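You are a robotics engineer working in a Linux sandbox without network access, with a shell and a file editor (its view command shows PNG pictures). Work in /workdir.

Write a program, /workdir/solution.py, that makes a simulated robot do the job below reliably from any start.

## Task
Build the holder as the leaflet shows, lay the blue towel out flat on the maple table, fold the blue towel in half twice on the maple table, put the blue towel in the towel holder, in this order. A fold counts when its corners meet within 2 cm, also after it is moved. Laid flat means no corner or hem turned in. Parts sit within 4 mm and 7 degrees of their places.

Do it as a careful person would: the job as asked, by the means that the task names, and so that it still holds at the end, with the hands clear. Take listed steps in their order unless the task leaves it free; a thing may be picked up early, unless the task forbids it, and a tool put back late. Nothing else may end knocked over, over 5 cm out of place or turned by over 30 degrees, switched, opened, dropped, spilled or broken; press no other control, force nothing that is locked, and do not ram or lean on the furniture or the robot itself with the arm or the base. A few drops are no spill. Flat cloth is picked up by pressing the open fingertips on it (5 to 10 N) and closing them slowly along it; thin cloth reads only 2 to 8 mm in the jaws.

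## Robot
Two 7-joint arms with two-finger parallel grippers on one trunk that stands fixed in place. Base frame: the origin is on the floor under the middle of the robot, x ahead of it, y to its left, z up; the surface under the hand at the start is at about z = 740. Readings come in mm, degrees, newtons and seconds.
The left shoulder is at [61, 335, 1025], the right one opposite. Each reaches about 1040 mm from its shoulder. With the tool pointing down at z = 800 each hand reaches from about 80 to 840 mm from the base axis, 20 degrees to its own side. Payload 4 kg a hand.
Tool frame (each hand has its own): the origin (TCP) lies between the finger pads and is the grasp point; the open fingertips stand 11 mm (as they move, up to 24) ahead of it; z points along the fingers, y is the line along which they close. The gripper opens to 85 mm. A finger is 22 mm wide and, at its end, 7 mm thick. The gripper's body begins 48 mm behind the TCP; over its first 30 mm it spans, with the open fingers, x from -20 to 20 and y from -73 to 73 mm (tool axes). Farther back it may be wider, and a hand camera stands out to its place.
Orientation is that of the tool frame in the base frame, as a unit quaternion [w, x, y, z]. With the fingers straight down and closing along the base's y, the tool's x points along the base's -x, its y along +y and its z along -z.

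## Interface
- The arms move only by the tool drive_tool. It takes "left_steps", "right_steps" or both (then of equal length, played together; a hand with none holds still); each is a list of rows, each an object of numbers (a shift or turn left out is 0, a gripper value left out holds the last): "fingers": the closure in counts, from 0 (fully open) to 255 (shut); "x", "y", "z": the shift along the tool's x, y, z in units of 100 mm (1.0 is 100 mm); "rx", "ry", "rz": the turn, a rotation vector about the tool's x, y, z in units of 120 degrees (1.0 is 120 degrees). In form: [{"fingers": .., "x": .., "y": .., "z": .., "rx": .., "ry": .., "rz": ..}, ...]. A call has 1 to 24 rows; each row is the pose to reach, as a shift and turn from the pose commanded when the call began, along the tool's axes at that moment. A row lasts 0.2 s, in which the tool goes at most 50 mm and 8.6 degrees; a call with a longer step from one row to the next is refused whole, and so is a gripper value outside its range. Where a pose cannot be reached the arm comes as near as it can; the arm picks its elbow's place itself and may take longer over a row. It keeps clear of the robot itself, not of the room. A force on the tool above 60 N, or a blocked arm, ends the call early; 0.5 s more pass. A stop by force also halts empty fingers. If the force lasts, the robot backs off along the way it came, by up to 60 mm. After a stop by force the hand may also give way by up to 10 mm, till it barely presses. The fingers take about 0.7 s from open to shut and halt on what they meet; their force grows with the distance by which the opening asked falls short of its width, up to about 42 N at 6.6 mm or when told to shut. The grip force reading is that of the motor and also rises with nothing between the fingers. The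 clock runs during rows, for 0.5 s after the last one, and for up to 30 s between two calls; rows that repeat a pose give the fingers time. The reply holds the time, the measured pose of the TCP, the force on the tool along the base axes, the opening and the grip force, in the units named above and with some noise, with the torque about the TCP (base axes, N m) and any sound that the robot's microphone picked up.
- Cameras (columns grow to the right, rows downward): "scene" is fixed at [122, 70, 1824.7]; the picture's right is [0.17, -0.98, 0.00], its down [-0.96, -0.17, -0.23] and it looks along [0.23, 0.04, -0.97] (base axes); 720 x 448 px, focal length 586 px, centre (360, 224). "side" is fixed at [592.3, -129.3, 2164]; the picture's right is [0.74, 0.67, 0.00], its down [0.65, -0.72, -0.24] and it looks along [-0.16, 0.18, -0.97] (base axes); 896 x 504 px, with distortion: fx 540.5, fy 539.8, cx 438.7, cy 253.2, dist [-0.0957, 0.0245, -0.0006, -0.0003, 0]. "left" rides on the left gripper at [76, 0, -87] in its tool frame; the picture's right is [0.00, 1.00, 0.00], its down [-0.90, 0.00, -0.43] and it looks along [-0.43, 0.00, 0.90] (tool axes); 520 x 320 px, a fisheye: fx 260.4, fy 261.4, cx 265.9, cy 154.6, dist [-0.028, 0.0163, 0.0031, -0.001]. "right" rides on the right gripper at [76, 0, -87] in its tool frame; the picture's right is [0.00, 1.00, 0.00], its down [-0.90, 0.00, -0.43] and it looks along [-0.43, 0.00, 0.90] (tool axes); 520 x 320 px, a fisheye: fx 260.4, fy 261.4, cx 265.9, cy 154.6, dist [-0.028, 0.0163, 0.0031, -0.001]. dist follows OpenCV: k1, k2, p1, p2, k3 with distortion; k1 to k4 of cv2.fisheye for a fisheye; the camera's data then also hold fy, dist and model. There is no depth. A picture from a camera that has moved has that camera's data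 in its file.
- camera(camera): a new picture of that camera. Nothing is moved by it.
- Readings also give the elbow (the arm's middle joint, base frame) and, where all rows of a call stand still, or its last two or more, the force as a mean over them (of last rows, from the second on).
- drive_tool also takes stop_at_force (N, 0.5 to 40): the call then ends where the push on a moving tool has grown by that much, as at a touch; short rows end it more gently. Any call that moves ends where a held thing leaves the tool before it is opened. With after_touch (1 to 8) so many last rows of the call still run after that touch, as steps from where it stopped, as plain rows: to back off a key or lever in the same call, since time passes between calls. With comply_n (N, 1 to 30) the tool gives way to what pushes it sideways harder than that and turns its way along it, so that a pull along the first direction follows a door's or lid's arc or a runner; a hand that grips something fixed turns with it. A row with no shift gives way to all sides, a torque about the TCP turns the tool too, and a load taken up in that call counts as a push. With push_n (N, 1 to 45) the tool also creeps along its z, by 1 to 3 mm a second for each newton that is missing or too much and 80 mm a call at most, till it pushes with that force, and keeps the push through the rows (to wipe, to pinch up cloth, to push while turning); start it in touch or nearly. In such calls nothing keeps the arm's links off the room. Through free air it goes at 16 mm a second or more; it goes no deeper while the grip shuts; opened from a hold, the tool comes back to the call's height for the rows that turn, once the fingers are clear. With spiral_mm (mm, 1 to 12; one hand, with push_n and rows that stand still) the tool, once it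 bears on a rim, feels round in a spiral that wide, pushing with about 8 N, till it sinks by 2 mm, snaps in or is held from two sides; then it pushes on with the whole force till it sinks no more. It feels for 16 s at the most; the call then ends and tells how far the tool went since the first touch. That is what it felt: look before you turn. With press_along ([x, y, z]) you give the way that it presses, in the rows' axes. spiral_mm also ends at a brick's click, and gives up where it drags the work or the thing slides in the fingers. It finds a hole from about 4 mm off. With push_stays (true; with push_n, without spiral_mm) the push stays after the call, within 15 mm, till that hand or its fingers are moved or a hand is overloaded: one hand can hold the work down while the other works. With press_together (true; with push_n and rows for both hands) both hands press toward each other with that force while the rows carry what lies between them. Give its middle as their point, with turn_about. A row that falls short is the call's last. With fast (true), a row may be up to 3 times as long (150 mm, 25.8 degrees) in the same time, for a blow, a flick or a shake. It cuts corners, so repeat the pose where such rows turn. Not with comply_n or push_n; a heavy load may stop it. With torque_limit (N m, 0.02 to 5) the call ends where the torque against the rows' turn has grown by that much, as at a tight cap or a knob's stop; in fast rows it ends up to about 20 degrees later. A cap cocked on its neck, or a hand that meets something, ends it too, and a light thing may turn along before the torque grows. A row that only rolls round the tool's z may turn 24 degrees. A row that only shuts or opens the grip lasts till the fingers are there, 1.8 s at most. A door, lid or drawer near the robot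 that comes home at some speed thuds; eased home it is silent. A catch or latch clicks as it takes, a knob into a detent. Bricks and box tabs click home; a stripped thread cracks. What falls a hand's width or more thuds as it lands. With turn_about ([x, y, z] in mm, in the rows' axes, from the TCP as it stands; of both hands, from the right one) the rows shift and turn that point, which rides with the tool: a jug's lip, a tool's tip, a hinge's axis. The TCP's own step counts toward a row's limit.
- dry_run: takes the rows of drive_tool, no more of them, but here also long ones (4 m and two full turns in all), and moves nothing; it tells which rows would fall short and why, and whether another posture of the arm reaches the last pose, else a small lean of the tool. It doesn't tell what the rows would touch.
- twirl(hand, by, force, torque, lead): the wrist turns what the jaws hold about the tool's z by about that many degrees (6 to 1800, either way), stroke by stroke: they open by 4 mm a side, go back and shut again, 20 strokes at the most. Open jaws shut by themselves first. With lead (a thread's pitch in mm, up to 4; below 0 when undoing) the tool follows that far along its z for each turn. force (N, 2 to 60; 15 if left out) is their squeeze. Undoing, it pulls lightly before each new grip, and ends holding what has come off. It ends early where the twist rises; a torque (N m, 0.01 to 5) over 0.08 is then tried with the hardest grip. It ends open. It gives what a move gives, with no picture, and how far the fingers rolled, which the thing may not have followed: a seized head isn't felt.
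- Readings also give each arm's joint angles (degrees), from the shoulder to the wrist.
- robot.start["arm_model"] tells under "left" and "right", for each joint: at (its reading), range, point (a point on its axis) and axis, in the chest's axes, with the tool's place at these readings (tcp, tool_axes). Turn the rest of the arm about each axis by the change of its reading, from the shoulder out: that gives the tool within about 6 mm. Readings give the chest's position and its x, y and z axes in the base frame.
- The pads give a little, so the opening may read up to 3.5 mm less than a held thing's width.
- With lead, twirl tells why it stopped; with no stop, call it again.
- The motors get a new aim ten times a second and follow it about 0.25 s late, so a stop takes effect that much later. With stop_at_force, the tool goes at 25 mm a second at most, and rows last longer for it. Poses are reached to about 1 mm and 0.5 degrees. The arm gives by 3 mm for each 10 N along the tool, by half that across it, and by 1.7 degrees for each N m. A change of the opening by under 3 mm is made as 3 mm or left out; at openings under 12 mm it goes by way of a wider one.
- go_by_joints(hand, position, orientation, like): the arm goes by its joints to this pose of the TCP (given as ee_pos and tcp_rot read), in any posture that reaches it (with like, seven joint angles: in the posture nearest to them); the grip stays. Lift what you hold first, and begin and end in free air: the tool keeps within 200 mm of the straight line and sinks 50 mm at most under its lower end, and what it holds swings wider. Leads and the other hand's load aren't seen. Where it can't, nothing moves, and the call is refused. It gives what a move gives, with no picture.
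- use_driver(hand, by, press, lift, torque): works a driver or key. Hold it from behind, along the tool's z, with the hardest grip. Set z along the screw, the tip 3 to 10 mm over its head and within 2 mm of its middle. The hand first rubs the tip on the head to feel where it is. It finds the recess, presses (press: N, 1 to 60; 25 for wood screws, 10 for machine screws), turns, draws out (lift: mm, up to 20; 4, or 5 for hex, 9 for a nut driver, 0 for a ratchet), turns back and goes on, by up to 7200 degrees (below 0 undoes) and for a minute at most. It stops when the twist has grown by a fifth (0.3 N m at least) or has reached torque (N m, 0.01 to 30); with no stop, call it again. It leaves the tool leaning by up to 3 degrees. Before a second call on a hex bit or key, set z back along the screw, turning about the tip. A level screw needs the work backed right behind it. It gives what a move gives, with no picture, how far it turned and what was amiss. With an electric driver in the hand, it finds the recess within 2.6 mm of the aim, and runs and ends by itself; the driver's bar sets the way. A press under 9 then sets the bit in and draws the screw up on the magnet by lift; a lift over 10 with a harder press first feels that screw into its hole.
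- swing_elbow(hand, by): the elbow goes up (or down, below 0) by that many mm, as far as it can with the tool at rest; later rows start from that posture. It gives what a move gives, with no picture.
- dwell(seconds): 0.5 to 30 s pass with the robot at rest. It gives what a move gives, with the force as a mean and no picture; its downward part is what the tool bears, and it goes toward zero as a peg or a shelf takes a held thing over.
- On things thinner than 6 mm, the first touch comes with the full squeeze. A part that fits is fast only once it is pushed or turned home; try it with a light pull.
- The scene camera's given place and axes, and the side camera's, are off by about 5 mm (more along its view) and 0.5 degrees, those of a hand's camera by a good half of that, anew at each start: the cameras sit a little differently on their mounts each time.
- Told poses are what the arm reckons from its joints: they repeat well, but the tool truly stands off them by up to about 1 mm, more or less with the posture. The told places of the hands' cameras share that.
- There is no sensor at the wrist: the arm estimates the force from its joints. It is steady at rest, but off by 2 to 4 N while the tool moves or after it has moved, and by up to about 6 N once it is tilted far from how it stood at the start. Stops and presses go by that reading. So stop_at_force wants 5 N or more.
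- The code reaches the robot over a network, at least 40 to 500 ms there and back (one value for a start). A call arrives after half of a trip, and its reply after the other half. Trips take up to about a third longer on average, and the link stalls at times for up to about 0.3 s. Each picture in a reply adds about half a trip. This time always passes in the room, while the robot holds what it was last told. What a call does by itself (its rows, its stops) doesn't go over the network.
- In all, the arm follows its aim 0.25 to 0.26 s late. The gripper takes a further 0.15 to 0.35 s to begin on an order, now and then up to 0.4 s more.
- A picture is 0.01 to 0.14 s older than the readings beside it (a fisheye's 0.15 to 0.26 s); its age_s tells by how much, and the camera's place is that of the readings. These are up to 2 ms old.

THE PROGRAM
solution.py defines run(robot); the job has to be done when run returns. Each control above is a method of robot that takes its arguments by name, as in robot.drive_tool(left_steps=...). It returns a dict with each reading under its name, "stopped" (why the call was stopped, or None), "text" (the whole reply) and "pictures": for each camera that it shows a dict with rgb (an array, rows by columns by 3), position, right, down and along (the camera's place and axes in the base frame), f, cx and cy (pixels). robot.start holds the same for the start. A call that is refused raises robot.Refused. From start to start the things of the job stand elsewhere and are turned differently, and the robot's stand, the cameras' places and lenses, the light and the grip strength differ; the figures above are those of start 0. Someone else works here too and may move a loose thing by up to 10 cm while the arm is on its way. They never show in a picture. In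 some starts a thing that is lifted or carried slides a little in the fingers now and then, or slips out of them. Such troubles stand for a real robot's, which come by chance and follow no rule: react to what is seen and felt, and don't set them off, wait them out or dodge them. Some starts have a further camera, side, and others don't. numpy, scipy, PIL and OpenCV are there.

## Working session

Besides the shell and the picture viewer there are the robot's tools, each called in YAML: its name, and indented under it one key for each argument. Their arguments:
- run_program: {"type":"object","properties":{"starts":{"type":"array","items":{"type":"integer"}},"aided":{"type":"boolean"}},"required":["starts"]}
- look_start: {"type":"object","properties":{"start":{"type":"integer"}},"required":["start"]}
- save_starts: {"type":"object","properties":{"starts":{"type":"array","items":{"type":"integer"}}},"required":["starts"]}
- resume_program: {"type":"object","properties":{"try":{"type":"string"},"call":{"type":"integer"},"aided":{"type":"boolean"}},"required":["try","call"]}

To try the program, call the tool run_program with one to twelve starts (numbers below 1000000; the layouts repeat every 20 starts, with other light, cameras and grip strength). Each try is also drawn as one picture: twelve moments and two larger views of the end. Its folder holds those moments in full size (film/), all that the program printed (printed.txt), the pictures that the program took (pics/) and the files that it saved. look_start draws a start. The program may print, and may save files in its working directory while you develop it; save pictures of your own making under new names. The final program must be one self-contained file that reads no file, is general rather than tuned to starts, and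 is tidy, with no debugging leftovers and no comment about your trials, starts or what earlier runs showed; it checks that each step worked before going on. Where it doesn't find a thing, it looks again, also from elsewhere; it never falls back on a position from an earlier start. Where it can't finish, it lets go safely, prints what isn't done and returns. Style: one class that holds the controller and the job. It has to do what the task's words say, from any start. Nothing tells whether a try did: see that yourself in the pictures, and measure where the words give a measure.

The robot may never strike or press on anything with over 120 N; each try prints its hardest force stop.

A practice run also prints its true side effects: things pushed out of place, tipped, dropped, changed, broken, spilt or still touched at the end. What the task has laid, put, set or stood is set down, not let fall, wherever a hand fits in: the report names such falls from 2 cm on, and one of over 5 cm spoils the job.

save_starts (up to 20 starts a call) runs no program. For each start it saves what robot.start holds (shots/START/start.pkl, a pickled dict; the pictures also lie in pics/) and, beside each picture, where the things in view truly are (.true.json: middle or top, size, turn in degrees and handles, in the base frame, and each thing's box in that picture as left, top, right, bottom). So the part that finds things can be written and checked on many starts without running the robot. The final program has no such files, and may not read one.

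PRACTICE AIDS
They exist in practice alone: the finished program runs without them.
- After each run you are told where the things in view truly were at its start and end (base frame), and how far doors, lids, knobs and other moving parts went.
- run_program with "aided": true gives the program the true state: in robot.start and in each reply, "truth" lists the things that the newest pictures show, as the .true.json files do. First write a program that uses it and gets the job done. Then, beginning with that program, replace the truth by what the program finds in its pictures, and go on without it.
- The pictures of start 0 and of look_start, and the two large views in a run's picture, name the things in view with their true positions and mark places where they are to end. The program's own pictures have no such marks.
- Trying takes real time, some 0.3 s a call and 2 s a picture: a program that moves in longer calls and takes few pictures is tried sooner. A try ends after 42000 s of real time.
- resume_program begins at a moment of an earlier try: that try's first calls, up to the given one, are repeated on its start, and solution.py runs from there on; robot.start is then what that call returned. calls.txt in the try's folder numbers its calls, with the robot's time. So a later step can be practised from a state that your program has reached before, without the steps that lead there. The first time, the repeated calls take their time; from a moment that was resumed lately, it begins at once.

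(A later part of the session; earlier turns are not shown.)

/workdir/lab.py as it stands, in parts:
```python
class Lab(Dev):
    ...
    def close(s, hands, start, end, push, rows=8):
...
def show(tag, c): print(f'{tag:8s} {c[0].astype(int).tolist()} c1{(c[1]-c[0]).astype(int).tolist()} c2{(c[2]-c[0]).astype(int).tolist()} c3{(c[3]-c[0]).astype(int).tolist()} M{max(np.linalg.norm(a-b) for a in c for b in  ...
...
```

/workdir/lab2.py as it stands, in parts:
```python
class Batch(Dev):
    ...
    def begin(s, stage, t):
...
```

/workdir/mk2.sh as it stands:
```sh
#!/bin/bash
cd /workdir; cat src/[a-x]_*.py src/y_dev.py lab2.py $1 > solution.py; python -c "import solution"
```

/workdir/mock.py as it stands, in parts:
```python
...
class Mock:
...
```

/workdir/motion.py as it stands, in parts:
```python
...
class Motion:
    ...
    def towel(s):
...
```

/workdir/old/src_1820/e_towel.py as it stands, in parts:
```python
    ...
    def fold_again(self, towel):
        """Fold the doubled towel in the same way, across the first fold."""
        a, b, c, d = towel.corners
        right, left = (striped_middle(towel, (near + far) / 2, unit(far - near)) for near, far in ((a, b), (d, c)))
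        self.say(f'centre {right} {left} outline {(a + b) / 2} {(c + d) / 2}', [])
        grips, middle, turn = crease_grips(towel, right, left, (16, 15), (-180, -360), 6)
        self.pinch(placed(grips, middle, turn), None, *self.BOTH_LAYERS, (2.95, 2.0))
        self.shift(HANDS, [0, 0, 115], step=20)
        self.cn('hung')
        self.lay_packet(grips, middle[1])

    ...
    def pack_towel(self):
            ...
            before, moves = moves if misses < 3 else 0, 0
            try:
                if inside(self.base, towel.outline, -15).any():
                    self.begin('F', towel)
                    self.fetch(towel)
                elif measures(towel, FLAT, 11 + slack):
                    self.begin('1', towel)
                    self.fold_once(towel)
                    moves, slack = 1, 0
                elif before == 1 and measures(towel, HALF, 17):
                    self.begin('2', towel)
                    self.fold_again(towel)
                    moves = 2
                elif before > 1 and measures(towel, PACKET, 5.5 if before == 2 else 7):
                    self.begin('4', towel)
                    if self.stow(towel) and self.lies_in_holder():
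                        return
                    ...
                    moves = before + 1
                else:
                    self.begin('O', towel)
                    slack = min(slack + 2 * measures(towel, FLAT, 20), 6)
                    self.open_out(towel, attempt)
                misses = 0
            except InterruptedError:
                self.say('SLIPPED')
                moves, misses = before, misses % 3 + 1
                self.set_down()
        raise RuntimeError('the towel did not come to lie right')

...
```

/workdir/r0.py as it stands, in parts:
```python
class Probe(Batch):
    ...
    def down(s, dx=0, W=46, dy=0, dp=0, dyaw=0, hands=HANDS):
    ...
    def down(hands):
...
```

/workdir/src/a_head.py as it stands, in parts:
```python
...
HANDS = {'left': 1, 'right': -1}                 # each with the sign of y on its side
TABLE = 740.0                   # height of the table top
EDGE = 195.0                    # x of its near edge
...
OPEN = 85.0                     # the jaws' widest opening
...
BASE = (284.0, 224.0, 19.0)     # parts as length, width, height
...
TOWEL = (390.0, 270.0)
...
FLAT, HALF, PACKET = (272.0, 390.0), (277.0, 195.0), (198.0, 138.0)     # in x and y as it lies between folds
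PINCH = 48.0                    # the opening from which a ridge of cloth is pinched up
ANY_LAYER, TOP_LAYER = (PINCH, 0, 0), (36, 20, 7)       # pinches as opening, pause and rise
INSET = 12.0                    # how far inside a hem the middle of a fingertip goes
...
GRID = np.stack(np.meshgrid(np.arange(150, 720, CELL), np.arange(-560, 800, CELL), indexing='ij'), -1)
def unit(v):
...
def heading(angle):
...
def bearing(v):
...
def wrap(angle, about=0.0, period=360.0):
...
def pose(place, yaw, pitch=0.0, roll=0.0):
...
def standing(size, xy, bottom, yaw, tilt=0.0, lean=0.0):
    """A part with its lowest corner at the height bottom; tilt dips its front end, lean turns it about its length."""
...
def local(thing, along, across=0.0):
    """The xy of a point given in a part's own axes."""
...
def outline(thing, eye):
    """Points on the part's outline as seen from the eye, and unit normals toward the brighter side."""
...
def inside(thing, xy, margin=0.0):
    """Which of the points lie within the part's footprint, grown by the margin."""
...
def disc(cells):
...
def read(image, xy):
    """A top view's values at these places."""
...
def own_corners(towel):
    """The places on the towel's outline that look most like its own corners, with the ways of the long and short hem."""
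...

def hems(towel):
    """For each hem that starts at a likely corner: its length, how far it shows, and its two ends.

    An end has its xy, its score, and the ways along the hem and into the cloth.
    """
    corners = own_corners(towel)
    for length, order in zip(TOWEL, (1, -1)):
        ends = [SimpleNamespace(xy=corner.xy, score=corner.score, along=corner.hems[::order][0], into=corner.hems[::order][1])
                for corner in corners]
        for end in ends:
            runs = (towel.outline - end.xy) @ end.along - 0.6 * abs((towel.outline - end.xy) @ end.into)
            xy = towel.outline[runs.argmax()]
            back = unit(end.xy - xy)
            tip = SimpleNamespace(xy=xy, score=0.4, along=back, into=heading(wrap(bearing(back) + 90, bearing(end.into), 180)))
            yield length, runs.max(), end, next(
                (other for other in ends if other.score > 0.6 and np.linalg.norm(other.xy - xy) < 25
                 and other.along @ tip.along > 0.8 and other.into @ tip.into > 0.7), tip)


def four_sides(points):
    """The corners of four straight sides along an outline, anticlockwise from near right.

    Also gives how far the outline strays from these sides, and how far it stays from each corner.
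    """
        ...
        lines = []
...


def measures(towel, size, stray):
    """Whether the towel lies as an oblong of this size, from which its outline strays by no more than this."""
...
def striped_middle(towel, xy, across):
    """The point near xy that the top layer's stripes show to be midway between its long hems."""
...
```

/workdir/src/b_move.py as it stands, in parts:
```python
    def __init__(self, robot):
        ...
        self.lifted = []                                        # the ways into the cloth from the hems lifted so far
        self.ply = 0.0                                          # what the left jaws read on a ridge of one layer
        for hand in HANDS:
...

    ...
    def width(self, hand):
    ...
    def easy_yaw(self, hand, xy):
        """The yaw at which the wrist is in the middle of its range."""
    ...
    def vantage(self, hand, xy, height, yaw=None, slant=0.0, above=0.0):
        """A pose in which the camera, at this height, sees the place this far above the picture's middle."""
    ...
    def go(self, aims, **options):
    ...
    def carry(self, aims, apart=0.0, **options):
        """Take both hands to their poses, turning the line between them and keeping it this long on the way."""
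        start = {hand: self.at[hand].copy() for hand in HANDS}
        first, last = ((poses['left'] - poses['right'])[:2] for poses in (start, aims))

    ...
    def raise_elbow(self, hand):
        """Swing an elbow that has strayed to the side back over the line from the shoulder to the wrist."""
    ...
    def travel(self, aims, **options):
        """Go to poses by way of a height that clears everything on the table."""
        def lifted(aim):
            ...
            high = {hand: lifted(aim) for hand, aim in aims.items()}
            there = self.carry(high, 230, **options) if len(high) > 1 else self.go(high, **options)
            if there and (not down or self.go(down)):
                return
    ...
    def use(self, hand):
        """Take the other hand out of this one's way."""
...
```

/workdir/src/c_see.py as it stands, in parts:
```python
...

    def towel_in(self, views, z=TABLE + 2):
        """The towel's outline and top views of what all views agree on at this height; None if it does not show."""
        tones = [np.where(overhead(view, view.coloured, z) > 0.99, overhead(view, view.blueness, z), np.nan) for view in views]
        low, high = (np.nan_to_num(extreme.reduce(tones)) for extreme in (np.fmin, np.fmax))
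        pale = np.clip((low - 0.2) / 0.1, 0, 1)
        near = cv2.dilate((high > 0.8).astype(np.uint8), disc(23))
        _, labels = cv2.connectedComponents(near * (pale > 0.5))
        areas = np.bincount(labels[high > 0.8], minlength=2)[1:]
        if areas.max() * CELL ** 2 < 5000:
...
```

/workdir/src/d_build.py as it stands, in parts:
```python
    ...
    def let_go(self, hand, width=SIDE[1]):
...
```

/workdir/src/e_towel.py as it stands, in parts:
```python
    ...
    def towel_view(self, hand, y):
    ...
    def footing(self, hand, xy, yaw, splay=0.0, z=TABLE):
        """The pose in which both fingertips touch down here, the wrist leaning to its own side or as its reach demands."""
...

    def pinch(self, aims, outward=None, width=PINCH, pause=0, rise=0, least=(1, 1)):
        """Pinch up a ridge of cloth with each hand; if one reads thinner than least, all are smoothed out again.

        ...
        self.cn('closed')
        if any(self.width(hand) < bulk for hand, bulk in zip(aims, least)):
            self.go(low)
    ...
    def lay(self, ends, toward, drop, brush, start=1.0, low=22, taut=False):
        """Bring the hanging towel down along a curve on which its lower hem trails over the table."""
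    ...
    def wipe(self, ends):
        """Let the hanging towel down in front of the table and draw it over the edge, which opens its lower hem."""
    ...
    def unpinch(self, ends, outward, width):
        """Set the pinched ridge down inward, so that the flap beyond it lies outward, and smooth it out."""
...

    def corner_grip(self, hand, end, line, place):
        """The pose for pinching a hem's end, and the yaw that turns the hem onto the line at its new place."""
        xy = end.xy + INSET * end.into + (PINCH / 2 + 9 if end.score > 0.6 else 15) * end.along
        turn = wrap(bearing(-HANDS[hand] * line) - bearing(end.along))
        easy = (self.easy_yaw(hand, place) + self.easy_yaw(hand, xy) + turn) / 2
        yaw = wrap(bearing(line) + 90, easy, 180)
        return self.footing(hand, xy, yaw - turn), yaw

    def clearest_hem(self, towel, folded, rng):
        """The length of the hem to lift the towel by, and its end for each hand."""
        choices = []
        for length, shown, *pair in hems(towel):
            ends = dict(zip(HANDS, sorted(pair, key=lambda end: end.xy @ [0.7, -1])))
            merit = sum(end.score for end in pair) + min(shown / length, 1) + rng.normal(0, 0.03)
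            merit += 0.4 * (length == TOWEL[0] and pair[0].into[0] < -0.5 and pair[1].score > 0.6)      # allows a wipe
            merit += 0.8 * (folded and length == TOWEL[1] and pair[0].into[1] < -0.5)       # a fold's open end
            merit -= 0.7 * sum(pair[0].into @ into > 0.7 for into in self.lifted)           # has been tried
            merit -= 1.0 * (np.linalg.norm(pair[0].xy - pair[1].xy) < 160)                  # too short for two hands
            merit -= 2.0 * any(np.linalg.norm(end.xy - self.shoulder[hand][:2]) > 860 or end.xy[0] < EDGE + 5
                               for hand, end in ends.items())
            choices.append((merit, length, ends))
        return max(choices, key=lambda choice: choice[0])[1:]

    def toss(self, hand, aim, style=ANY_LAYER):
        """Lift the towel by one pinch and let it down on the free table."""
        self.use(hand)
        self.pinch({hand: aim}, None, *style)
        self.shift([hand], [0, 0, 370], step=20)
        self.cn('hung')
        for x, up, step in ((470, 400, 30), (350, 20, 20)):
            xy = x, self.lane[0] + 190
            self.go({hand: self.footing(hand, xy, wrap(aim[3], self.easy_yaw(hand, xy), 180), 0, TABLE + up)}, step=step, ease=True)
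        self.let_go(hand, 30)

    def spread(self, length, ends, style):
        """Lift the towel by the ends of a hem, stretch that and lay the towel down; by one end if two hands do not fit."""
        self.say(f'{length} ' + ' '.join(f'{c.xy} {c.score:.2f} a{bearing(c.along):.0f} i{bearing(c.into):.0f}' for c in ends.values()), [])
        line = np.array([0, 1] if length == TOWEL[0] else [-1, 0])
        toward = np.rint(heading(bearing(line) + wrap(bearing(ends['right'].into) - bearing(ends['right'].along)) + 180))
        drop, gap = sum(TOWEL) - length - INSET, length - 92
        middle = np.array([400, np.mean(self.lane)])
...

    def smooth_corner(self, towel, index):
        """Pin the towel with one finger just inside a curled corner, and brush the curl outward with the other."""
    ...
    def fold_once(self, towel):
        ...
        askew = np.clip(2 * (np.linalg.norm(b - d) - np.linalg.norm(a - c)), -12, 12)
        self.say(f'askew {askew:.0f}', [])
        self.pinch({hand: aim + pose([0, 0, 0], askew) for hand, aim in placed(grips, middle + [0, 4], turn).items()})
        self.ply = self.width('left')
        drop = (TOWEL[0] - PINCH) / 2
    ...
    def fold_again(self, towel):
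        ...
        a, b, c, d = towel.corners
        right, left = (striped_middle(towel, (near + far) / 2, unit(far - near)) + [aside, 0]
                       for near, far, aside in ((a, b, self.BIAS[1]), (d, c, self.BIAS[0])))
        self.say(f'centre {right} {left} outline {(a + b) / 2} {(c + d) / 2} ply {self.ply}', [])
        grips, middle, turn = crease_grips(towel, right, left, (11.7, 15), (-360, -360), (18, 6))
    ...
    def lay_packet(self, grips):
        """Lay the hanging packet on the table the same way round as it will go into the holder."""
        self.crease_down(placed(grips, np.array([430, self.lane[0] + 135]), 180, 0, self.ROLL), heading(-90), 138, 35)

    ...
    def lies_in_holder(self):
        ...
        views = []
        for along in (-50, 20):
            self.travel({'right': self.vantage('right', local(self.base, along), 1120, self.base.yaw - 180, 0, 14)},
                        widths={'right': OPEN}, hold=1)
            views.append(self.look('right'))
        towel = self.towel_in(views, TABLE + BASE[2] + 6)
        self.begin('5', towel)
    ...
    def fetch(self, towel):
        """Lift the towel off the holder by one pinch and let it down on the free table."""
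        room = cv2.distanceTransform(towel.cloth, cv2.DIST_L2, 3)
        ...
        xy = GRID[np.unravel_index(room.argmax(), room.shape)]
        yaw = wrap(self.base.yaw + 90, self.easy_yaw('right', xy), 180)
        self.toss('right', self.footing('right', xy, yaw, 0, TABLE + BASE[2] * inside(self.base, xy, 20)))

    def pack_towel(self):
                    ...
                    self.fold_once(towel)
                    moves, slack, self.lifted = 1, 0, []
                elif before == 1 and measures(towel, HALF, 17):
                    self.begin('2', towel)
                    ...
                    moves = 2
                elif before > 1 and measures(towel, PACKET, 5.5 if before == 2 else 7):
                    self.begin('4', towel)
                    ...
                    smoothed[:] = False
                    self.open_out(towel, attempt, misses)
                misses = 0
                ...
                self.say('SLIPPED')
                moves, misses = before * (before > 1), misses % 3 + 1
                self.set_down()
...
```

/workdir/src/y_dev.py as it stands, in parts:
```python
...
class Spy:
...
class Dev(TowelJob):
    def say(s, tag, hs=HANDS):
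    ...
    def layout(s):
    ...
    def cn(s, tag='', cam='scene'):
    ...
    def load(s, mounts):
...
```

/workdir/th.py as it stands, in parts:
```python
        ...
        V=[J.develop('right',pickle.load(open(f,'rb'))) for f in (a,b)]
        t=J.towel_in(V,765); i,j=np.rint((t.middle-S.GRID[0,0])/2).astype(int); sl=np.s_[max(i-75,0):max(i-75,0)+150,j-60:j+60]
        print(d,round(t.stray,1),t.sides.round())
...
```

```bash
cd /workdir; cp -r src old/src_2030; python - <<'E'
import re
def sub(path,old,new,n=1):
    s=open(path).read(); assert s.count(old)>=1,(path,old); assert n!=1 or s.count(old)==1,(path,old,s.count(old)); open(path,'w').write(s.replace(old,new))
A,B,C,T='src/a_head.py','src/b_move.py','src/c_see.py','src/e_towel.py'
sub(A,"ANY_LAYER, TOP_LAYER = (PINCH, 0, 0), (36, 20, 7)       # pinches as opening, pause and rise",
      "ANY_LAYER, TOP_LAYER = (PINCH, 0, 0, OPEN), (36, 20, 7, 3.05)       # pinches as opening, pause, rise and most bulk")
sub(A,'''    An end has its xy, its score, and the ways along the hem and into the cloth.
    """
    corners = own_corners(towel)
    for length, order in zip(TOWEL, (1, -1)):
        ends = [SimpleNamespace(xy=corner.xy, score=corner.score, along=corner.hems[::order][0], into=corner.hems[::order][1])
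                for corner in corners]
''','''XXX
    corners = own_corners(towel)
    for length, order in zip(TOWEL, (1, -1)):
        ends = [hem_end(corner.xy, corner.score, *corner.hems[::order]) for corner in corners]
''')
sub(A,'''its two ends.

XXX''','''its two ends."""''')
sub(A,"tip = SimpleNamespace(xy=xy, score=0.4, along=back, into=heading(wrap(bearing(back) + 90, bearing(end.into), 180)))",
      "tip = hem_end(xy, 0.4, back, heading(wrap(bearing(back) + 90, bearing(end.into), 180)))")
sub(A,'''def hems(towel):''','''def hem_end(xy, score, along, into):
    """One end of a hem, with its score as a corner, the ways along the hem and into the cloth, and the place to pinch it."""
    grip = xy + INSET * into + (PINCH / 2 + 9 if score > 0.6 else 15) * along
    return SimpleNamespace(xy=xy, score=score, along=along, into=into, grip=grip)


def tip_toward(towel, target, score):
    """The towel's tip that points to the target, as if it were the end of a hem."""
    away, out = (np.linalg.norm(towel.outline - xy, axis=1) for xy in (target, towel.middle))
    xy = towel.outline[np.argmin(away - out / 2 + 1000 * (towel.outline[:, 0] < EDGE + 10))]
    along = unit(GRID[(towel.cloth > 0) & (np.linalg.norm(GRID - xy, axis=-1) < 50)].mean(0) - xy)
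    into = heading(wrap(bearing(along) + 90, bearing(towel.middle - xy), 180))
    return SimpleNamespace(xy=xy, score=score, along=along, into=into, grip=xy + 28 * along)


def hems(towel):''')
sub(B if 'self.ply = 0.0' in open(B).read() else A,"        self.ply = 0.0 ","        self.tips = []                                          # where its corners are expected, the surest first\n        self.fumbles = 0                                        # how often in a row it has not come up to be spread\n        self.ply = 0.0 ")
sub(B,'''        start = {hand: self.at[hand].copy() for hand in HANDS}
        first, last''','''        if len(aims) == 1:
            return self.go(aims, **options)
        start = {hand: self.at[hand].copy() for hand in HANDS}
        first, last''')
sub(B,'"""Take both hands to their poses, turning the line between them and keeping it this long on the way."""','"""Take the hands to their poses, turning the line between them and keeping it this long on the way."""')
sub(B,'''            there = self.carry(high, 230, **options) if len(high) > 1 else self.go(high, **options)
            if there and (not down or self.go(down)):''','''            if self.carry(high, 230, **options) and (not down or self.go(down)):''')
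sub(C,'''    def towel_in(self, views, z=TABLE + 2):
        """The towel's outline and top views of what all views agree on at this height; None if it does not show."""''',
'''    def towel_in(self, views, z=TABLE + 2, faint=0.2):
        """The towel's outline and top views of what all views agree on at this height; None if it does not show.

        What is less blue than faint counts as cloth only between its stripes.
        """''')
sub(C,'''        pale = np.clip((low - 0.2) / 0.1, 0, 1)
        near = cv2.dilate((high > 0.8).astype(np.uint8), disc(23))
        _, labels = cv2.connectedComponents(near * (pale > 0.5))
''','''        pale = np.clip((low - faint) / 0.1, 0, 1)
        near = cv2.dilate((high > 0.8).astype(np.uint8), disc(23))
        _, labels = cv2.connectedComponents(cv2.morphologyEx(near * (pale > 0.5), cv2.MORPH_CLOSE, disc(9)))
''')
sub(T,"pause=0, rise=0, least=(1, 1)):","pause=0, rise=0, most=OPEN, least=(1, 1)):")
sub(T,"if one reads thinner than least, all are smoothed out again.","if one reads too thick or too thin, all are smoothed out again.")
sub(T,"if any(self.width(hand) < bulk for hand, bulk in zip(aims, least)):","if not all(bulk <= self.width(hand) <= most for hand, bulk in zip(aims, least)):")
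s=open(T).read()
a=s.index("    def corner_grip("); b=s.index("    def smooth_corner(")
s=s[:a]+'''    def corner_grip(self, hand, end, line, place):
        """The pose for pinching a hem's end, and the yaw that turns the hem onto the line at its new place."""
        turn = wrap(bearing(-HANDS[hand] * line) - bearing(end.along))
        easy = (self.easy_yaw(hand, place) + self.easy_yaw(hand, end.grip) + turn) / 2
        yaw = wrap(bearing(line) + 90, easy, 180)
        return self.footing(hand, end.grip, yaw - turn), yaw

    def clearest_hem(self, towel, doubled, rng):
        """The merit, up to about 4, the length and the two ends of the hem that is best to lift the towel by."""
        choices = []
        for length, shown, *pair in hems(towel):
            whole = length == TOWEL[0] and shown > 0.95 * length and pair[1].score > 0.6
            merit = sum(end.score for end in pair) + 2 * min(shown / length, 1) + rng.normal(0, 0.03)
            merit += 0.4 * (whole and pair[0].into[0] < -0.5)                       # allows a wipe
            merit -= 0.6 * (doubled and pair[0].into[1] > 0.5)                      # is the crease of a fold
            merit -= 0.7 * sum(pair[0].into @ into > 0.7 for into in self.lifted)   # has been tried
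            merit -= 1.0 * (np.linalg.norm(pair[0].xy - pair[1].xy) < 160)          # is too short for two hands
            merit -= 2.0 * any(np.linalg.norm(end.xy - self.shoulder[hand][:2]) > 860 or end.xy[0] < EDGE + 5
                               for hand, end in by_hand(pair).items())
            choices.append((merit, length, pair))
        return max(choices, key=lambda choice: choice[0])

    def trail(self, xy, yaw, style, z=TABLE):
        """Lift the towel by one pinch and draw it out on the free table, where its lowest corner comes to lie last in line."""
        aim = self.footing('left', xy, wrap(yaw, self.easy_yaw('left', xy), 180), 0, z)
        self.use('left')
        self.pinch({'left': aim}, None, *style)
        self.go({'left': pose([430, xy[1], z + 400], aim[3])}, step=25, ease=True)
        self.cn('hung')
        end, toward = np.array([270, self.lane[0] + 75]), heading(-120)
        self.lay({'left': self.footing('left', end, wrap(aim[3], self.easy_yaw('left', end) + 30, 180))}, toward, 420, 30, low=9, taut=True)
        self.let_go('left', 30)
        self.tips, self.lifted = [end - 1000 * toward, end + 30 * toward], []

    def spread(self, length, ends, style):
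        """Lift the towel by the ends of a hem, stretch that and lay the towel down."""
        long = length == TOWEL[0]
        line = np.array([0, 1] if long else [-1, 0])
        toward = np.rint(heading(bearing(line) + wrap(bearing(ends['right'].into) - bearing(ends['right'].along)) + 180))
        drop, gap = TOWEL[long] - INSET, length - 92
        middle = np.array([400, np.mean(self.lane)])
        place = middle + toward * 0.45 * drop
        grips = {hand: self.corner_grip(hand, end, line, place + HANDS[hand] * line * gap / 2) for hand, end in ends.items()}
        outward = {hand: -end.along for hand, end in ends.items()}
        if np.linalg.norm(ends['left'].grip - ends['right'].grip) < 200:
            first, second = sorted(HANDS, key=lambda hand: -ends[hand].score)
            self.use(first)
            self.pinch({first: grips[first][0]}, None, *style)
            outward[second] = 0, 0
        self.pinch({hand: grips[hand][0] for hand in HANDS if hand not in self.held}, outward, *style)

        def held(xy, gap, up=0):
            return {hand: self.footing(hand, xy + side * line * gap / 2, grips[hand][1], 16) + pose([0, 0, up], 0)
                    for hand, side in HANDS.items()}
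        self.carry(held(middle, min(gap, np.linalg.norm((self.at['left'] - self.at['right'])[:2])), drop + 25), step=25, ease=True)
        if not self.go(held(middle, gap, drop + 25), step=5, stop_at_force=6):
            gap = (self.at['left'] - self.at['right'])[:2] @ line - 4
        self.say(f'gap {gap:.0f}')
        self.raise_elbow('left')
        aims, surer = held(place, gap), max(HANDS, key=lambda hand: 2 * ends[hand].score - self.width(hand))
        if toward[0] > 0:
            self.wipe(aims)
        self.lay(aims, toward, drop, 50, 0.47 if toward[0] > 0 else 1)
        self.unpinch(aims, {hand: side * line for hand, side in HANDS.items()}, style[0] + 6)
        self.tips, self.lifted[-1] = [middle - 1000 * toward, aims[surer][:2] + 40 * HANDS[surer] * line], -toward

    def open_out(self, towel, rng):
        """Make one move toward a flat towel: lift it by a hem that shows, or else by the tips where its corners must be."""
        fumbles, self.fumbles = self.fumbles, self.fumbles + 1
        doubled = bool(self.tips) and towel.share < 0.55
        style = TOP_LAYER if doubled and len(self.tips) == 1 and fumbles < 2 else ANY_LAYER
        merit, length, pair = self.clearest_hem(towel, doubled, rng)
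        if doubled and (merit < 3.55 or fumbles > 1):
            targets = self.tips if fumbles < 3 else [towel.middle + 1000 * heading(rng.uniform(0, 360))]
            pair = [tip_toward(towel, target, score) for target, score in zip(targets, (1.0, 0.4))]
            length, self.lifted = TOWEL[0] if np.linalg.norm(pair[0].xy - pair[-1].xy) > 290 else 340, []
        self.say(f'{length} m{merit:.2f} s{towel.share:.2f} ' + ' '.join(f'{c.xy} {c.score:.2f} a{bearing(c.along):.0f} i{bearing(c.into):.0f}' for c in pair), [])
        self.lifted = self.lifted[-2:] + [pair[0].into * (fumbles > 0)]
        if np.linalg.norm(pair[0].grip - pair[-1].grip) < 112:
            self.trail(pair[0].grip, bearing(pair[0].along) + 90, style)
        else:
            self.spread(length, by_hand(pair), style)
        self.fumbles = 0

'''+s[b:]
open(T,'w').write(s)
sub(A,'''def four_sides(points):''','''def by_hand(ends):
    """Which of two ends each hand takes."""
    return dict(zip(HANDS, sorted(ends, key=lambda end: end.xy @ [0.7, -1])))


def four_sides(points):''')
sub(T,'''        right, left = (striped_middle(towel, (near + far) / 2, unit(far - near)) + [aside, 0]
                       for near, far, aside in ((a, b, self.BIAS[1]), (d, c, self.BIAS[0])))
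''','''        right, left = (striped_middle(towel, (near + far) / 2, unit(far - near)) for near, far in ((a, b), (d, c)))
''')
sub(T,"180, 0, self.ROLL)","180, 0, 30)")
sub(T,'''        self.say(f'askew {askew:.0f}', [])
''','''        self.say(f'askew {askew:.0f}', [])
        self.tips, self.lifted, self.fumbles = [middle + 1000 * heading(125)], [], 0        # all corners gather near left
''')
sub(T,'''        for along in (-50, 20):
            self.travel({'right': self.vantage('right', local(self.base, along), 1120''','''        for across in (-30, 30):
            self.travel({'right': self.vantage('right', local(self.base, 15, across), 1120''')
sub(T,"towel = self.towel_in(views, TABLE + BASE[2] + 6)","towel = self.towel_in(views, TABLE + BASE[2] + 6, 0.6)")
sub(T,'"""Lift the towel off the holder by one pinch and let it down on the free table."""','"""Take the towel off the holder, by the spot that has the most room around it."""')
sub(T,'''        yaw = wrap(self.base.yaw + 90, self.easy_yaw('right', xy), 180)
        self.toss('right', self.footing('right', xy, yaw, 0, TABLE + BASE[2] * inside(self.base, xy, 20)))
''','''        self.trail(xy, self.base.yaw + 90, ANY_LAYER, TABLE + BASE[2] * inside(self.base, xy, 20))
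''')
sub(T,"moves, slack, self.lifted = 1, 0, []","moves, slack = 1, 0")
sub(T,"measures(towel, HALF, 17):","measures(towel, HALF, 8 if misses else 17):")
sub(T,"elif before > 1 and measures(towel, PACKET, 5.5 if before == 2 else 7):","elif before > 2 and measures(towel, PACKET, 7):")
sub(T,"self.open_out(towel, attempt, misses)","self.open_out(towel, np.random.default_rng(attempt))")
sub(T,"moves, misses = before * (before > 1), misses % 3 + 1","moves, misses = before, misses % 3 + 1")
E
cat mock.py; ls runs/*/p*liesinholder.pkl | wc -l
```

```text
"""Kinematic stand-in for smoke tests: python mock.py layout [layout...]"""
import sys,os,pickle,json,glob,numpy as np,cv2,importlib.util,io,contextlib,traceback
from scipy.spatial.transform import Rotation as Ro
sp=importlib.util.spec_from_file_location('sol','/workdir/solution.py'); S=importlib.util.module_from_spec(sp); sp.loader.exec_module(S)
class Mock:
    class Refused(Exception): pass
    def __init__(s,n):
        st=pickle.load(open(f'/workdir/shots/{n}/start.pkl','rb')); T={}
        for f in glob.glob(f'/workdir/shots/{n}/**/*.true.json',recursive=True):
            j=json.load(open(f))
            for t in (j if isinstance(j,list) else j['things']):
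                if 'centre' in t: T[(t['name'],tuple(t['centre']))]=t
        s.T=list(T.values()); s.P={}
        for i,t in enumerate(s.T):
            sz={'towel holder':S.BASE,'side slat':S.SIDE,'cross slat':S.CROSS,'slat board':(290,140,12)}.get(t['name'])
            if sz: s.P[i]=S.standing(sz,t['centre'][:2],752 if sz[1]==10 else 740,t['yaw']+90)
            if t['name']=='towel holder': s.base=s.P[i]
        s.towel=S.standing((392,275,2),(390,[t for t in s.T if t['name']=='blue towel'][0]['centre'][1]),740,88)
        s.H={h:dict(p=np.array(st[h+'_ee_pos']),R=np.diag([-1.,1,-1]),w=85.,yaw=0.,held=None) for h in S.HANDS}
        for h in S.HANDS: s.H[h]['R']=S.frame(-180); s.H[h]['yaw']=-180.
        s.t=0; s.calls=0; s.pics=0; s.start=s.read(); s.start['truth']=s.truth()
    def truth(s):
        for i,p in s.P.items(): s.T[i]=dict(s.T[i],centre=p.middle.round().tolist(),yaw=p.yaw-90,tilt=0)
        return [dict(t,own_corners=[[0,0,0]]*4,top_z=750) for t in s.T]
    def read(s,stopped=None):
        r={'stopped':stopped,'text':'','clock':s.t,'chest position':[0,0,1025]}
        for h,H in s.H.items():
            sh=np.array([61,335 if h=='left' else -335,1025]); w=H['p']-309*H['R'][:,2]; q=S.bearing(w-sh)-180-H['yaw']
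            far=np.linalg.norm(w-sh); lean=np.degrees(np.arccos((w-sh)[2]/far)-np.arccos(np.clip((421**2+far**2-314**2)/(842*far),-1,1)))
            if s.calls>3 and lean<3: print('   MOCK lean',h,round(lean),H['p'].round(),s.calls)
            if s.calls>3 and (abs(q)>178 or not 262<np.linalg.norm(w-sh)<712): print('   MOCK reach',h,round(q),round(np.linalg.norm(w-sh)),H['p'].round())
            r.update({h+'_ee_pos':H['p'].tolist(),h+'_tcp_rot':np.roll(Ro.from_matrix(H['R']).as_quat(),1).tolist(),h+'_grip_width':H['w'],h+'_contact_force':[0,0,0],h+'_elbow':sh.tolist(),h+'_joint angles':[0,20,0,0,0,70]+[q if h=='left' else -q]})
        return r
    def dwell(s,seconds): s.t+=seconds; return s.read()
    def drive_tool(s,stop_at_force=None,push_n=None,**k):
        stopped=None; s.calls+=1
        for h,H in s.H.items():
            rows=k.get(h+'_steps')
            if not rows: continue
            assert 1<=len(rows)<=24; p0,R0=H['p'].copy(),H['R'].copy()
            for r in rows:
                p=p0+R0@np.array([r['x'],r['y'],r['z']])*100; R=R0@Ro.from_rotvec(np.array([r['rx'],r['ry'],r['rz']])*120,degrees=True).as_matrix()
                if np.linalg.norm(p-H['p'])>50.01*(3 if k.get('fast') else 1) or S.angle_between(R,H['R'])>8.61*(3 if k.get('fast') else 1): raise s.Refused(f'step {np.linalg.norm(p-H["p"])} {S.angle_between(R,H["R"])}')
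                H['p'],H['R']=p,R; H['yaw']=S.wrap(Ro.from_matrix(R*[-1,1,-1]).as_euler('ZXY',degrees=True)[0],H['yaw']); tip=p+24*R[:,2]
                if 'fingers' in r:
                    H['w']=85*(1-r['fingers']/255)
                    if H['w']>11: H['held']=None
                    elif H['held'] is None:
                        for P in s.P.values():
                            if P.size[1]==10 and np.linalg.norm((P.middle-tip)[:2])<8 and tip[2]<815: H['held']=(P,tip[2]-P.middle[2]); H['rel']=R.T@P.axes
                    H['w']=10. if H['held'] else max(H['w'],2.5 if s.towel.size[0]>300 else 5)
                if H['held']:
                    P,dz=H['held']; P.middle=tip-[0,0,dz]; P.axes=R@H['rel']; P.yaw=S.bearing(P.axes[:,0]); d=(P.middle-s.base.middle)@s.base.axes
                    if stop_at_force:
                        floor=(747 if np.hypot(d[0],abs(d[1])-98)<2 else 753 if abs(abs(d[1])-98)<2 else 759) if P.size==S.SIDE else (759 if np.hypot(d[0]-110,d[1])<2 else 783 if abs(d[0]-110)<2 else 807)
                        e=floor-(P.middle[2]-P.size[2]/2)
                        if e>0: H['p'][2]+=e; P.middle[2]+=e; stopped='force'; break
            if h=='right' and abs(H["w"]-23)<0.2 and H['p'][2]<805 and 'fingers' in rows[0] and s.H['left']['p'][2]<805 and abs(s.H["left"]["w"]-23)<0.2:
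                m=(s.H['left']['p']+H['p'])[:2]/2; L=s.towel.size[0]
                s.towel=S.standing((275,195,2),m+[0,75],740,0) if L>300 else S.standing((195,137,2),m+[0,55],740,0) if not S.inside(s.base,m) else S.standing((195,137,2),S.local(s.base,-18),760,s.base.yaw)
            tip=H['p']+24*H['R'][:,2]
            if push_n: H['p'][2]+=max([P.middle[2]+P.size[2]/2 for P in s.P.values() if P.size[1]==10 and S.inside(P,tip[:2],3)]+[20*S.inside(s.base,H['p'][:2])+742])-tip[2]
        s.t+=0.2*max(len(k.get(h+'_steps',[])) for h in S.HANDS)+0.7
        return s.read(stopped)
    def camera(s,camera):
        s.pics+=1
        if camera not in s.H: return {'pictures':{camera:{}},'truth':s.truth()}
        H=s.H[camera]; R=H['R']; A=R@np.array([[0,1,0],[-0.9015,0,-0.4328],[-0.4328,0,0.9015]]).T; o=H['p']+R@[76,0,-87]
        x,y=np.meshgrid((np.arange(520)-260)/260,(np.arange(320)-160)/260); a=np.hypot(x,y)+1e-9; D=np.dstack([x/a*np.sin(a),y/a*np.sin(a),np.cos(a)])@A.T
        at=lambda z:o+D*((z-o[2])/np.minimum(D[...,2],-1e-3))[...,None]
        im=np.zeros((320,520,3))+[215,180,120]; G=at(742); m=S.inside(s.towel,G[...,:2]); im[m]=[60,110,170]
        im[m&(((G[...,:2]-s.towel.middle[:2])@S.heading(s.towel.yaw+90)+120)%39.5<13)]=[215,210,195]
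        for P in sorted(s.P.values(),key=lambda P:(P.size[1]==10,-np.linalg.norm(P.middle-o))):
            im[S.hits(P,o,o+D)]=[225,220,205] if P.size[1]==140 else [80,50,32]; G=at(P.middle[2]+P.size[2]/2)[...,:2]
            if P.size[1]!=140: im[S.inside(P,G)]=[150,105,75]
            if P.size==S.SIDE: im[S.inside(S.standing((12,10,1),S.local(P,110),0,P.yaw),G)]=[40,25,15]
            if P.size==S.BASE:
                for sg in (1,-1): im[S.inside(S.standing(S.GROOVE,S.local(P,0,sg*98),0,P.yaw),G)]=[40,22,15]
        if s.towel.middle[2]>755: im[S.inside(s.towel,at(765)[...,:2])]=[60,110,170]
        return {'truth':s.truth(),'pictures':{camera:dict(rgb=im.astype(np.uint8),position=o,right=A[:,0],down=A[:,1],along=A[:,2],f=260,fy=260,cx=260,cy=160,dist=[0,0,0,0])}}
os.makedirs('/tmp/mock',exist_ok=True); os.chdir('/tmp/mock')
for n in sys.argv[1:]:
    m=Mock(int(n)); out=io.StringIO()
    try:
        with contextlib.redirect_stdout(out): S.run(m)
    except Exception: out.write('CRASH '+traceback.format_exc()[-900:])
    L=out.getvalue().split('\n'); bad=[i for i,l in enumerate(L) if 'CRASH' in l]
    print(n,'t',round(m.t),'calls',m.calls,'pics',m.pics,*(L if os.environ.get('V') else [l for l in L if 'MOCK' in l or 'FAIL' in l or 'ot done' in l][:8]+(L[bad[0]:] if bad else [])),sep='\n' if bad or os.environ.get('V') else ' ')
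28
```

```bash
cd /workdir; python - <<'E'
def sub(path,old,new,n=1):
    s=open(path).read(); assert s.count(old)==1,(path,old,s.count(old)); open(path,'w').write(s.replace(old,new))
C='src/c_see.py'
sub(C,'''        _, labels = cv2.connectedComponents(cv2.morphologyEx(near * (pale > 0.5), cv2.MORPH_CLOSE, disc(9)))
''','''        striped = cv2.morphologyEx((low > 0.7).astype(np.uint8), cv2.MORPH_CLOSE, disc(11))
        _, labels = cv2.connectedComponents(near * (pale > 0.5) | striped)
''')
E
cat > e67.py <<'E'
class Forced(Batch):
    force = None
    def stop(s, kind):
        if s.force == kind: s.force = 'done'; s.say('FORCED ' + kind, []); return True
    def fold_once(s, t):
        if s.force == 'done' and s.quit: raise TimeoutError
        Batch.fold_once(s, t)
    def fold_again(s, t):
        if s.stop('half'): s.begin('O', t); return s.open_out(t, np.random.default_rng(1))
        Batch.fold_again(s, t)
    def stow(s, t):
        if s.stop('packet'): s.begin('O', t); s.open_out(t, np.random.default_rng(1)); return False
        return Batch.stow(s, t)
    def lies_in_holder(s):
        r = Batch.lies_in_holder(s); s.say(f'IN HOLDER {r}', [])
        return r and not s.stop('holder')
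def run(robot):
    J = Forced(Spy(robot)); k = J.layout() if J.robot.truth else 0
    J.assemble = not J.robot.truth; J.limit = 3100
    J.force = v = J.robot.truth and ['holder', 'half', 'holder', 'packet'][k % 4]; J.quit = v != 'half'
    open('V.txt', 'w').write(repr(v))
    with suppress(TimeoutError): J.run()
E
./mk2.sh e67.py; sed -i 's/t=J.towel_in(V,765)/t=J.towel_in(V,765,0.6)/' th.py; python th.py $(ls runs/*/p*liesinholder.pkl | xargs -n1 dirname | sort -u | tail -14)
```

```text
runs/087_start374 5.3 [197. 138. 192. 136.]
runs/087_start376 4.5 [195. 136. 191. 135.]
runs/088_start392 6.3 [196. 137. 193. 137.]
runs/088_start393 3.3 [197. 139. 193. 136.]
runs/088_start394 4.3 [197. 137. 191. 137.]
runs/088_start396 6.1 [196. 138. 193. 137.]
runs/088_start397 4.4 [196. 137. 190. 136.]
runs/088_start399 5.3 [192. 135. 197. 149.]
runs/088_start400 5.5 [196. 139. 195. 137.]
runs/088_start401 4.1 [196. 137. 191. 138.]
runs/088_start402 4.6 [199. 137. 190. 137.]
runs/089_start412 6.2 [197. 139. 191. 139.]
runs/089_start417 3.9 [196. 138. 191. 138.]
runs/089_start421 4.8 [198. 140. 193. 138.]
```

View /workdir/v/h.png

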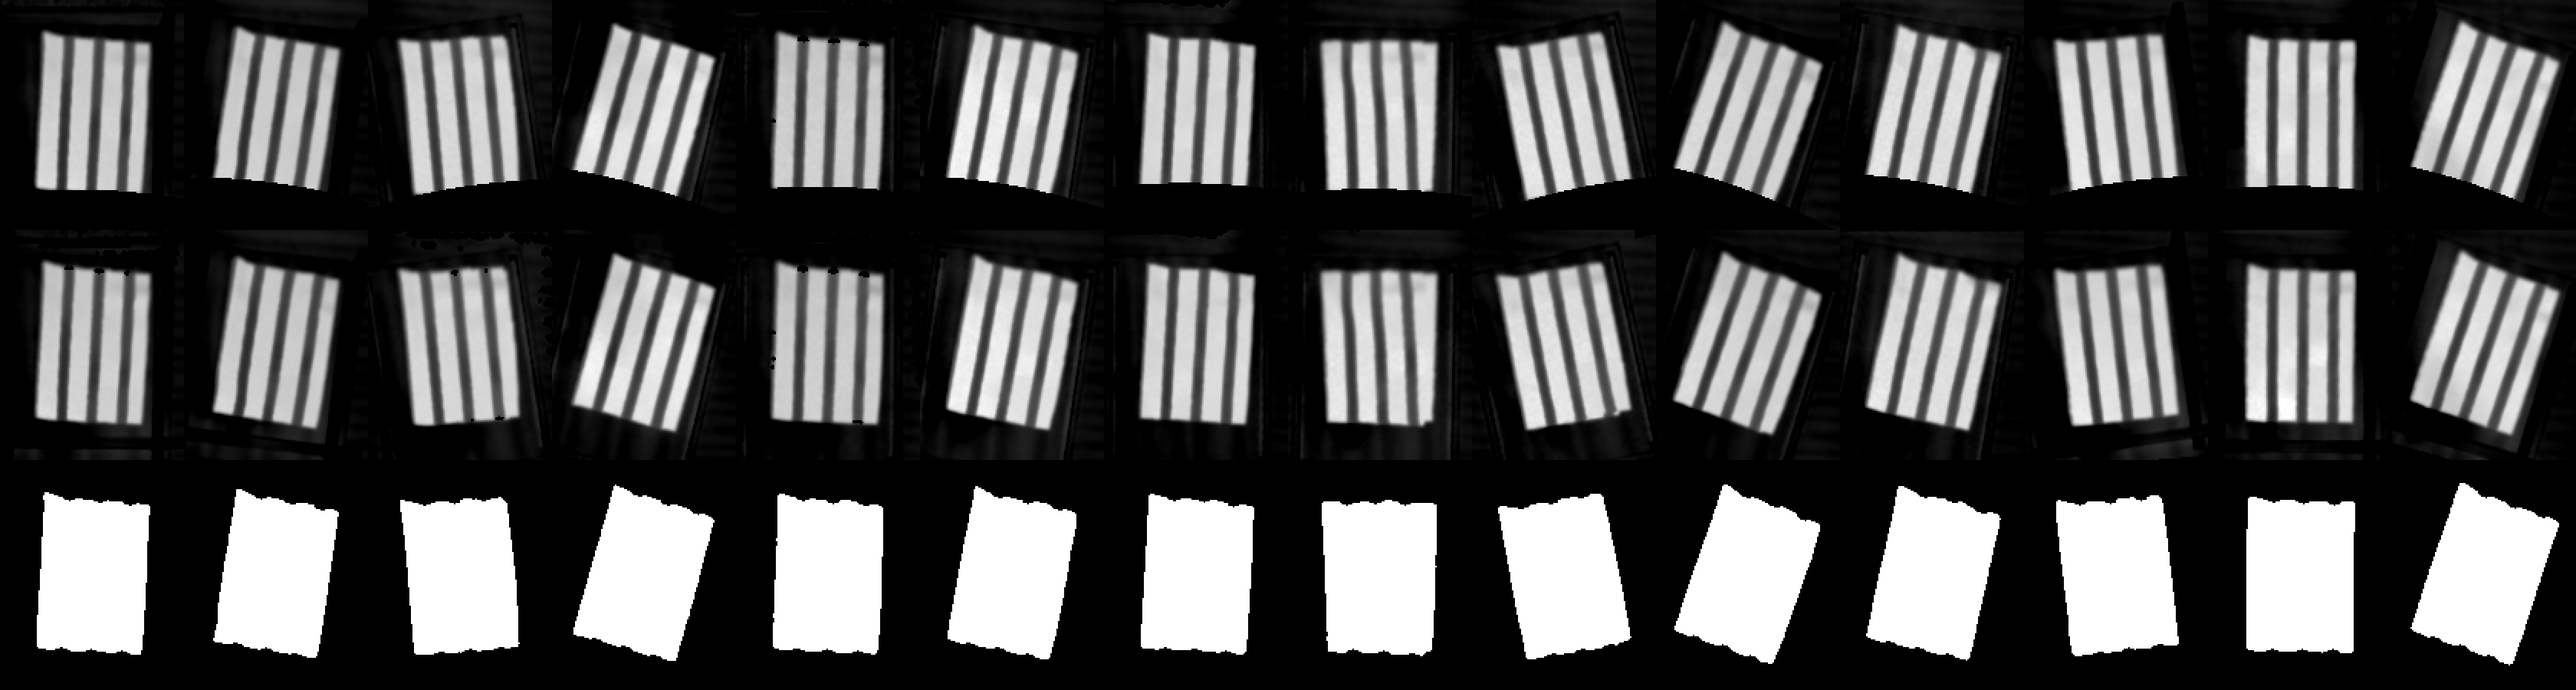

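```bash
cd /workdir; cat > m3.py <<'E'
import sys; A=sys.argv[1:]; sys.argv=sys.argv[:1]
exec(open('/workdir/mock.py').read())
M=pickle.load(open('/tmp/M.pkl','rb')); ims=[]; rng=np.random.default_rng(0)
n=0
for r in M[int(A[0])::int(A[1])]:
    t=r['t']
    if t.share>0.55: continue
    lay=int(r['name'][4:7])%20
    m=Mock(lay); m.towel=S.standing((392,275,2),(390,0),740,88); J=S.Batch(S.Spy(m)); J.base=m.base
    h=max(S.local(J.base,a*142,112)[1] for a in (-1,1)); J.lane=h,h+450
    J.tips=[t.middle+1000*S.heading(rng.choice([0,90,180,270]))]
    if n%3: J.tips.append(t.outline[np.argmax(np.linalg.norm(t.outline-J.tips[0],axis=1))])
    n+=1
    for hand in S.HANDS: J.travel({hand:J.towel_view(hand,h+230)})
    out=io.StringIO(); open('say.txt','w').close(); c=m.calls
    try:
        with contextlib.redirect_stdout(out): J.open_out(t,rng)
    except Exception: out.write('CRASH '+traceback.format_exc()[-500:])
    print(r['name'],len(J.tips),'calls',m.calls-c,open('say.txt').read().split('#')[0][:90],'|',' '.join(out.getvalue().split())[:300])
E
python m3.py 0 3; python mock.py 0 13 17
```

```text
078_281.6 2 calls 29 270.0 m3.72 s0.49 [268. 208.] 0.85 a-0 i-90 [524. 210.] 1.00 a174 i-96  | MOCK lean left -6 [ 311. 167. 1169.] 22 MOCK lean left -6 [ 311. 167. 1169.] 23
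078_282.13 2 calls 25 340 m0.81 s0.19 [332.  50.] 1.00 a29 i119 [512. 138.] 0.40 a-155 i115  | MOCK lean left -4 [ 328. 160. 1169.] 18 MOCK lean left -6 [ 276. 156. 1168.] 19 MOCK lean left -5 [ 276. 418. 1169.] 20 MOCK lean left -6 [ 276. 418. 1144.] 21
078_285.9 2 calls 25 340 m2.36 s0.21 [384.  78.] 1.00 a104 i-166 [392. 252.] 0.40 a-101 i169  | MOCK lean left -2 [ 340. 150. 1169.] 18 MOCK lean left -5 [ 276. 145. 1168.] 19 MOCK lean left 3 [ 276. -101. 1169.] 20
078_286.5 2 calls 17 340 m3.05 s0.39 [526. 130.] 1.00 a-129 i141  | 
078_289.6 2 calls 25 340 m2.80 s0.35 [338. 132.] 1.00 a-73 i17 [438. -34.] 0.40 a91 i-179  | MOCK lean left -4 [ 328. 151. 1169.] 18 MOCK lean left -5 [ 276. 146. 1168.] 19
078_291.5 2 calls 25 340 m2.82 s0.28 [486. -18.] 1.00 a121 i31 [386. 188.] 0.40 a-66 i24  | MOCK lean left -5 [ 313. 134. 1169.] 18 MOCK lean left -6 [ 276. 131. 1168.] 19 MOCK lean left -8 [ 276. 392. 1169.] 20 MOCK lean left -8 [ 276. 392. 1144.] 21
081_320.2 2 calls 17 340 m1.93 s0.21 [398. 232.] 1.00 a-88 i2  | 
081_320.5 2 calls 25 340 m2.68 s0.31 [376. 234.] 1.00 a80 i-10 [496. 420.] 0.40 a-111 i159  | MOCK lean left -6 [ 316. 160. 1169.] 18 MOCK lean left -6 [ 276. 155. 1168.] 19 MOCK lean left -6 [ 276. 418. 1169.] 20 MOCK lean left -6 [ 276. 418. 1144.] 21
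081_321.3 2 calls 25 340 m2.32 s0.33 [514. 160.] 1.00 a134 i44 [554. 364.] 0.40 a-103 i167  | MOCK lean left -6 [ 317. 169. 1169.] 18 MOCK lean left -6 [ 276. 163. 1167.] 19 MOCK lean left -5 [ 276. 427. 1169.] 20 MOCK lean left -5 [ 276. 427. 1144.] 21
081_323.1 2 calls 17 340 m1.76 s0.24 [298.  42.] 1.00 a66 i-24  | 
081_324.2 2 calls 25 340 m1.74 s0.19 [452.  88.] 1.00 a161 i-109 [242. 128.] 0.40 a4 i-86  | MOCK lean left -6 [ 321. 169. 1169.] 18 MOCK lean left -6 [ 276. 163. 1167.] 19 MOCK lean left 3 [ 276. -83. 1169.] 20 MOCK lean left 3 [ 276. -83. 1144.] 21
081_324.5 2 calls 17 340 m2.32 s0.40 [528. 372.] 1.00 a-148 i-58 [286. 244.] 0.40 a11 i101  | MOCK lean left -6 [ 314. 168. 1169.] 10 MOCK lean left -6 [ 276. 163. 1167.] 11 MOCK lean left 3 [ 276. -83. 1169.] 12 MOCK lean left 3 [ 276. -83. 1144.] 13
081_326.2 2 calls 17 340 m1.05 s0.16 [344. 178.] 1.00 a-62 i28  | 
081_326.5 2 calls 25 340 m1.74 s0.22 [308. 104.] 1.00 a17 i-73 [544.  98.] 0.40 a180 i90  | MOCK lean left -6 [ 309. 183. 1168.] 18 MOCK lean left -5 [ 276. 179. 1167.] 19 MOCK lean left -3 [ 276. 444. 1169.] 20 MOCK lean left -3 [ 276. 444. 1144.] 21
081_327.2 2 calls 25 340 m2.04 s0.19 [314. 126.] 1.00 a-29 i61 [510. 184.] 0.40 a-145 i-55  | MOCK lean left -5 [ 321. 145. 1169.] 18 MOCK lean left -6 [ 276. 141. 1168.] 19
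081_328.3 2 calls 17 340 m2.56 s0.39 [480. 124.] 1.00 a98 i-172  | 
081_329.2 2 calls 17 340 m2.08 s0.25 [286.  18.] 1.00 a-11 i-101 [554. -64.] 0.40 a160 i-110  | MOCK lean left -6 [ 312. 151. 1169.] 10 MOCK lean left -5 [ 276. 146. 1168.] 11
081_330.1 2 calls 25 340 m2.82 s0.22 [502.  82.] 1.00 a-174 i-84 [290.  72.] 0.40 a-0 i-90  | MOCK lean left -3 [ 322. 128. 1169.] 18 MOCK lean left -5 [ 276. 125. 1168.] 19
081_331.3 2 calls 17 340 m1.37 s0.22 [500.  58.] 1.00 a-158 i112  | 
087_373.11 2 calls 19 390.0 m3.14 s0.53 [228. 116.] 1.00 a25 i115 [474. 388.] 0.40 a-152 i-62  | MOCK lean left 2 [ 196. 391. 1021.] 12
087_376.0 2 calls 25 340 m2.64 s0.27 [476. 140.] 1.00 a177 i87 [308. 136.] 0.40 a13 i103  | MOCK lean left -3 [ 344. 168. 1169.] 18 MOCK lean left -6 [ 276. 163. 1167.] 19 MOCK lean left -5 [ 276. 426. 1169.] 20 MOCK lean left -5 [ 276. 426. 1144.] 21
087_378.4 2 calls 17 340 m2.64 s0.33 [308. 206.] 1.00 a-50 i-140  | 
087_378.7 2 calls 17 340 m3.19 s0.42 [310. 142.] 1.00 a-55 i35 [500. -54.] 0.40 a122 i-148  | MOCK lean left -4 [ 314. 126. 1169.] 10 MOCK lean left -5 [ 276. 123. 1168.] 11
087_379.5 2 calls 25 340 m2.44 s0.30 [254. 230.] 1.00 a-16 i-106 [446.  88.] 0.40 a146 i56  | MOCK lean left -6 [ 307. 184. 1168.] 18 MOCK lean left -6 [ 276. 180. 1167.] 19 MOCK lean left -3 [ 276. 445. 1169.] 20 MOCK lean left -3 [ 276. 445. 1144.] 21
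087_380.8 2 calls 17 340 m2.03 s0.28 [556. 372.] 1.00 a-154 i-64  | 
087_381.4 2 calls 25 340 m2.73 s0.28 [342.  44.] 1.00 a63 i153 [330. 254.] 0.40 a-56 i-146  | MOCK lean left -6 [ 319. 169. 1169.] 18 MOCK lean left -6 [ 276. 163. 1167.] 19 MOCK lean left 3 [ 276. -83. 1169.] 20 MOCK lean left 3 [ 276. -83. 1144.] 21
088_398.4 2 calls 25 340 m3.05 s0.34 [350. 208.] 1.00 a-76 i-166 [320. -24.] 0.40 a65 i155  | MOCK lean left -5 [ 309. 126. 1169.] 18 MOCK lean left -5 [ 276. 123. 1168.] 19
089_414.5 2 calls 17 340 m2.43 s0.30 [244.  92.] 1.00 a29 i-61  | 
089_415.6 2 calls 25 340 m3.35 s0.38 [278. 282.] 1.00 a-64 i26 [294. 112.] 0.40 a57 i-33  | MOCK lean left 1 [ 339. 94. 1169.] 18 MOCK lean left -6 [ 276. 93. 1169.] 19 MOCK lean left -10 [ 276. 352. 1169.] 20 MOCK lean left -10 [ 276. 352. 1144.] 21
089_420.8 2 calls 25 340 m2.90 s0.40 [496. 352.] 1.00 a-110 i160 [382. 164.] 0.40 a92 i2  | MOCK lean left -6 [ 315. 160. 1169.] 18 MOCK lean left -6 [ 276. 155. 1168.] 19 MOCK lean left -6 [ 276. 418. 1169.] 20 MOCK lean left -6 [ 276. 418. 1144.] 21
089_422.7 2 calls 17 340 m3.04 s0.37 [564. 258.] 1.00 a-174 i-84  | 
089_423.7 2 calls 17 340 m2.83 s0.43 [558. 330.] 1.00 a-156 i114 [272. 294.] 0.40 a-4 i86  | MOCK lean left -6 [ 306. 154. 1169.] 10 MOCK lean left -6 [ 276. 151. 1168.] 11 MOCK lean left -6 [ 276. 413. 1169.] 12 MOCK lean left -6 [ 276. 413. 1144.] 13
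0 t 1974 calls 777 pics 108 Not done: lay out, fold and stow the towel (the towel did not come to lie right).
13 t 227 calls 109 pics 38    MOCK lean left 0 [327. 280. 924.] 66
17 t 225 calls 109 pics 38    MOCK lean left 1 [328. 247. 924.] 66
```

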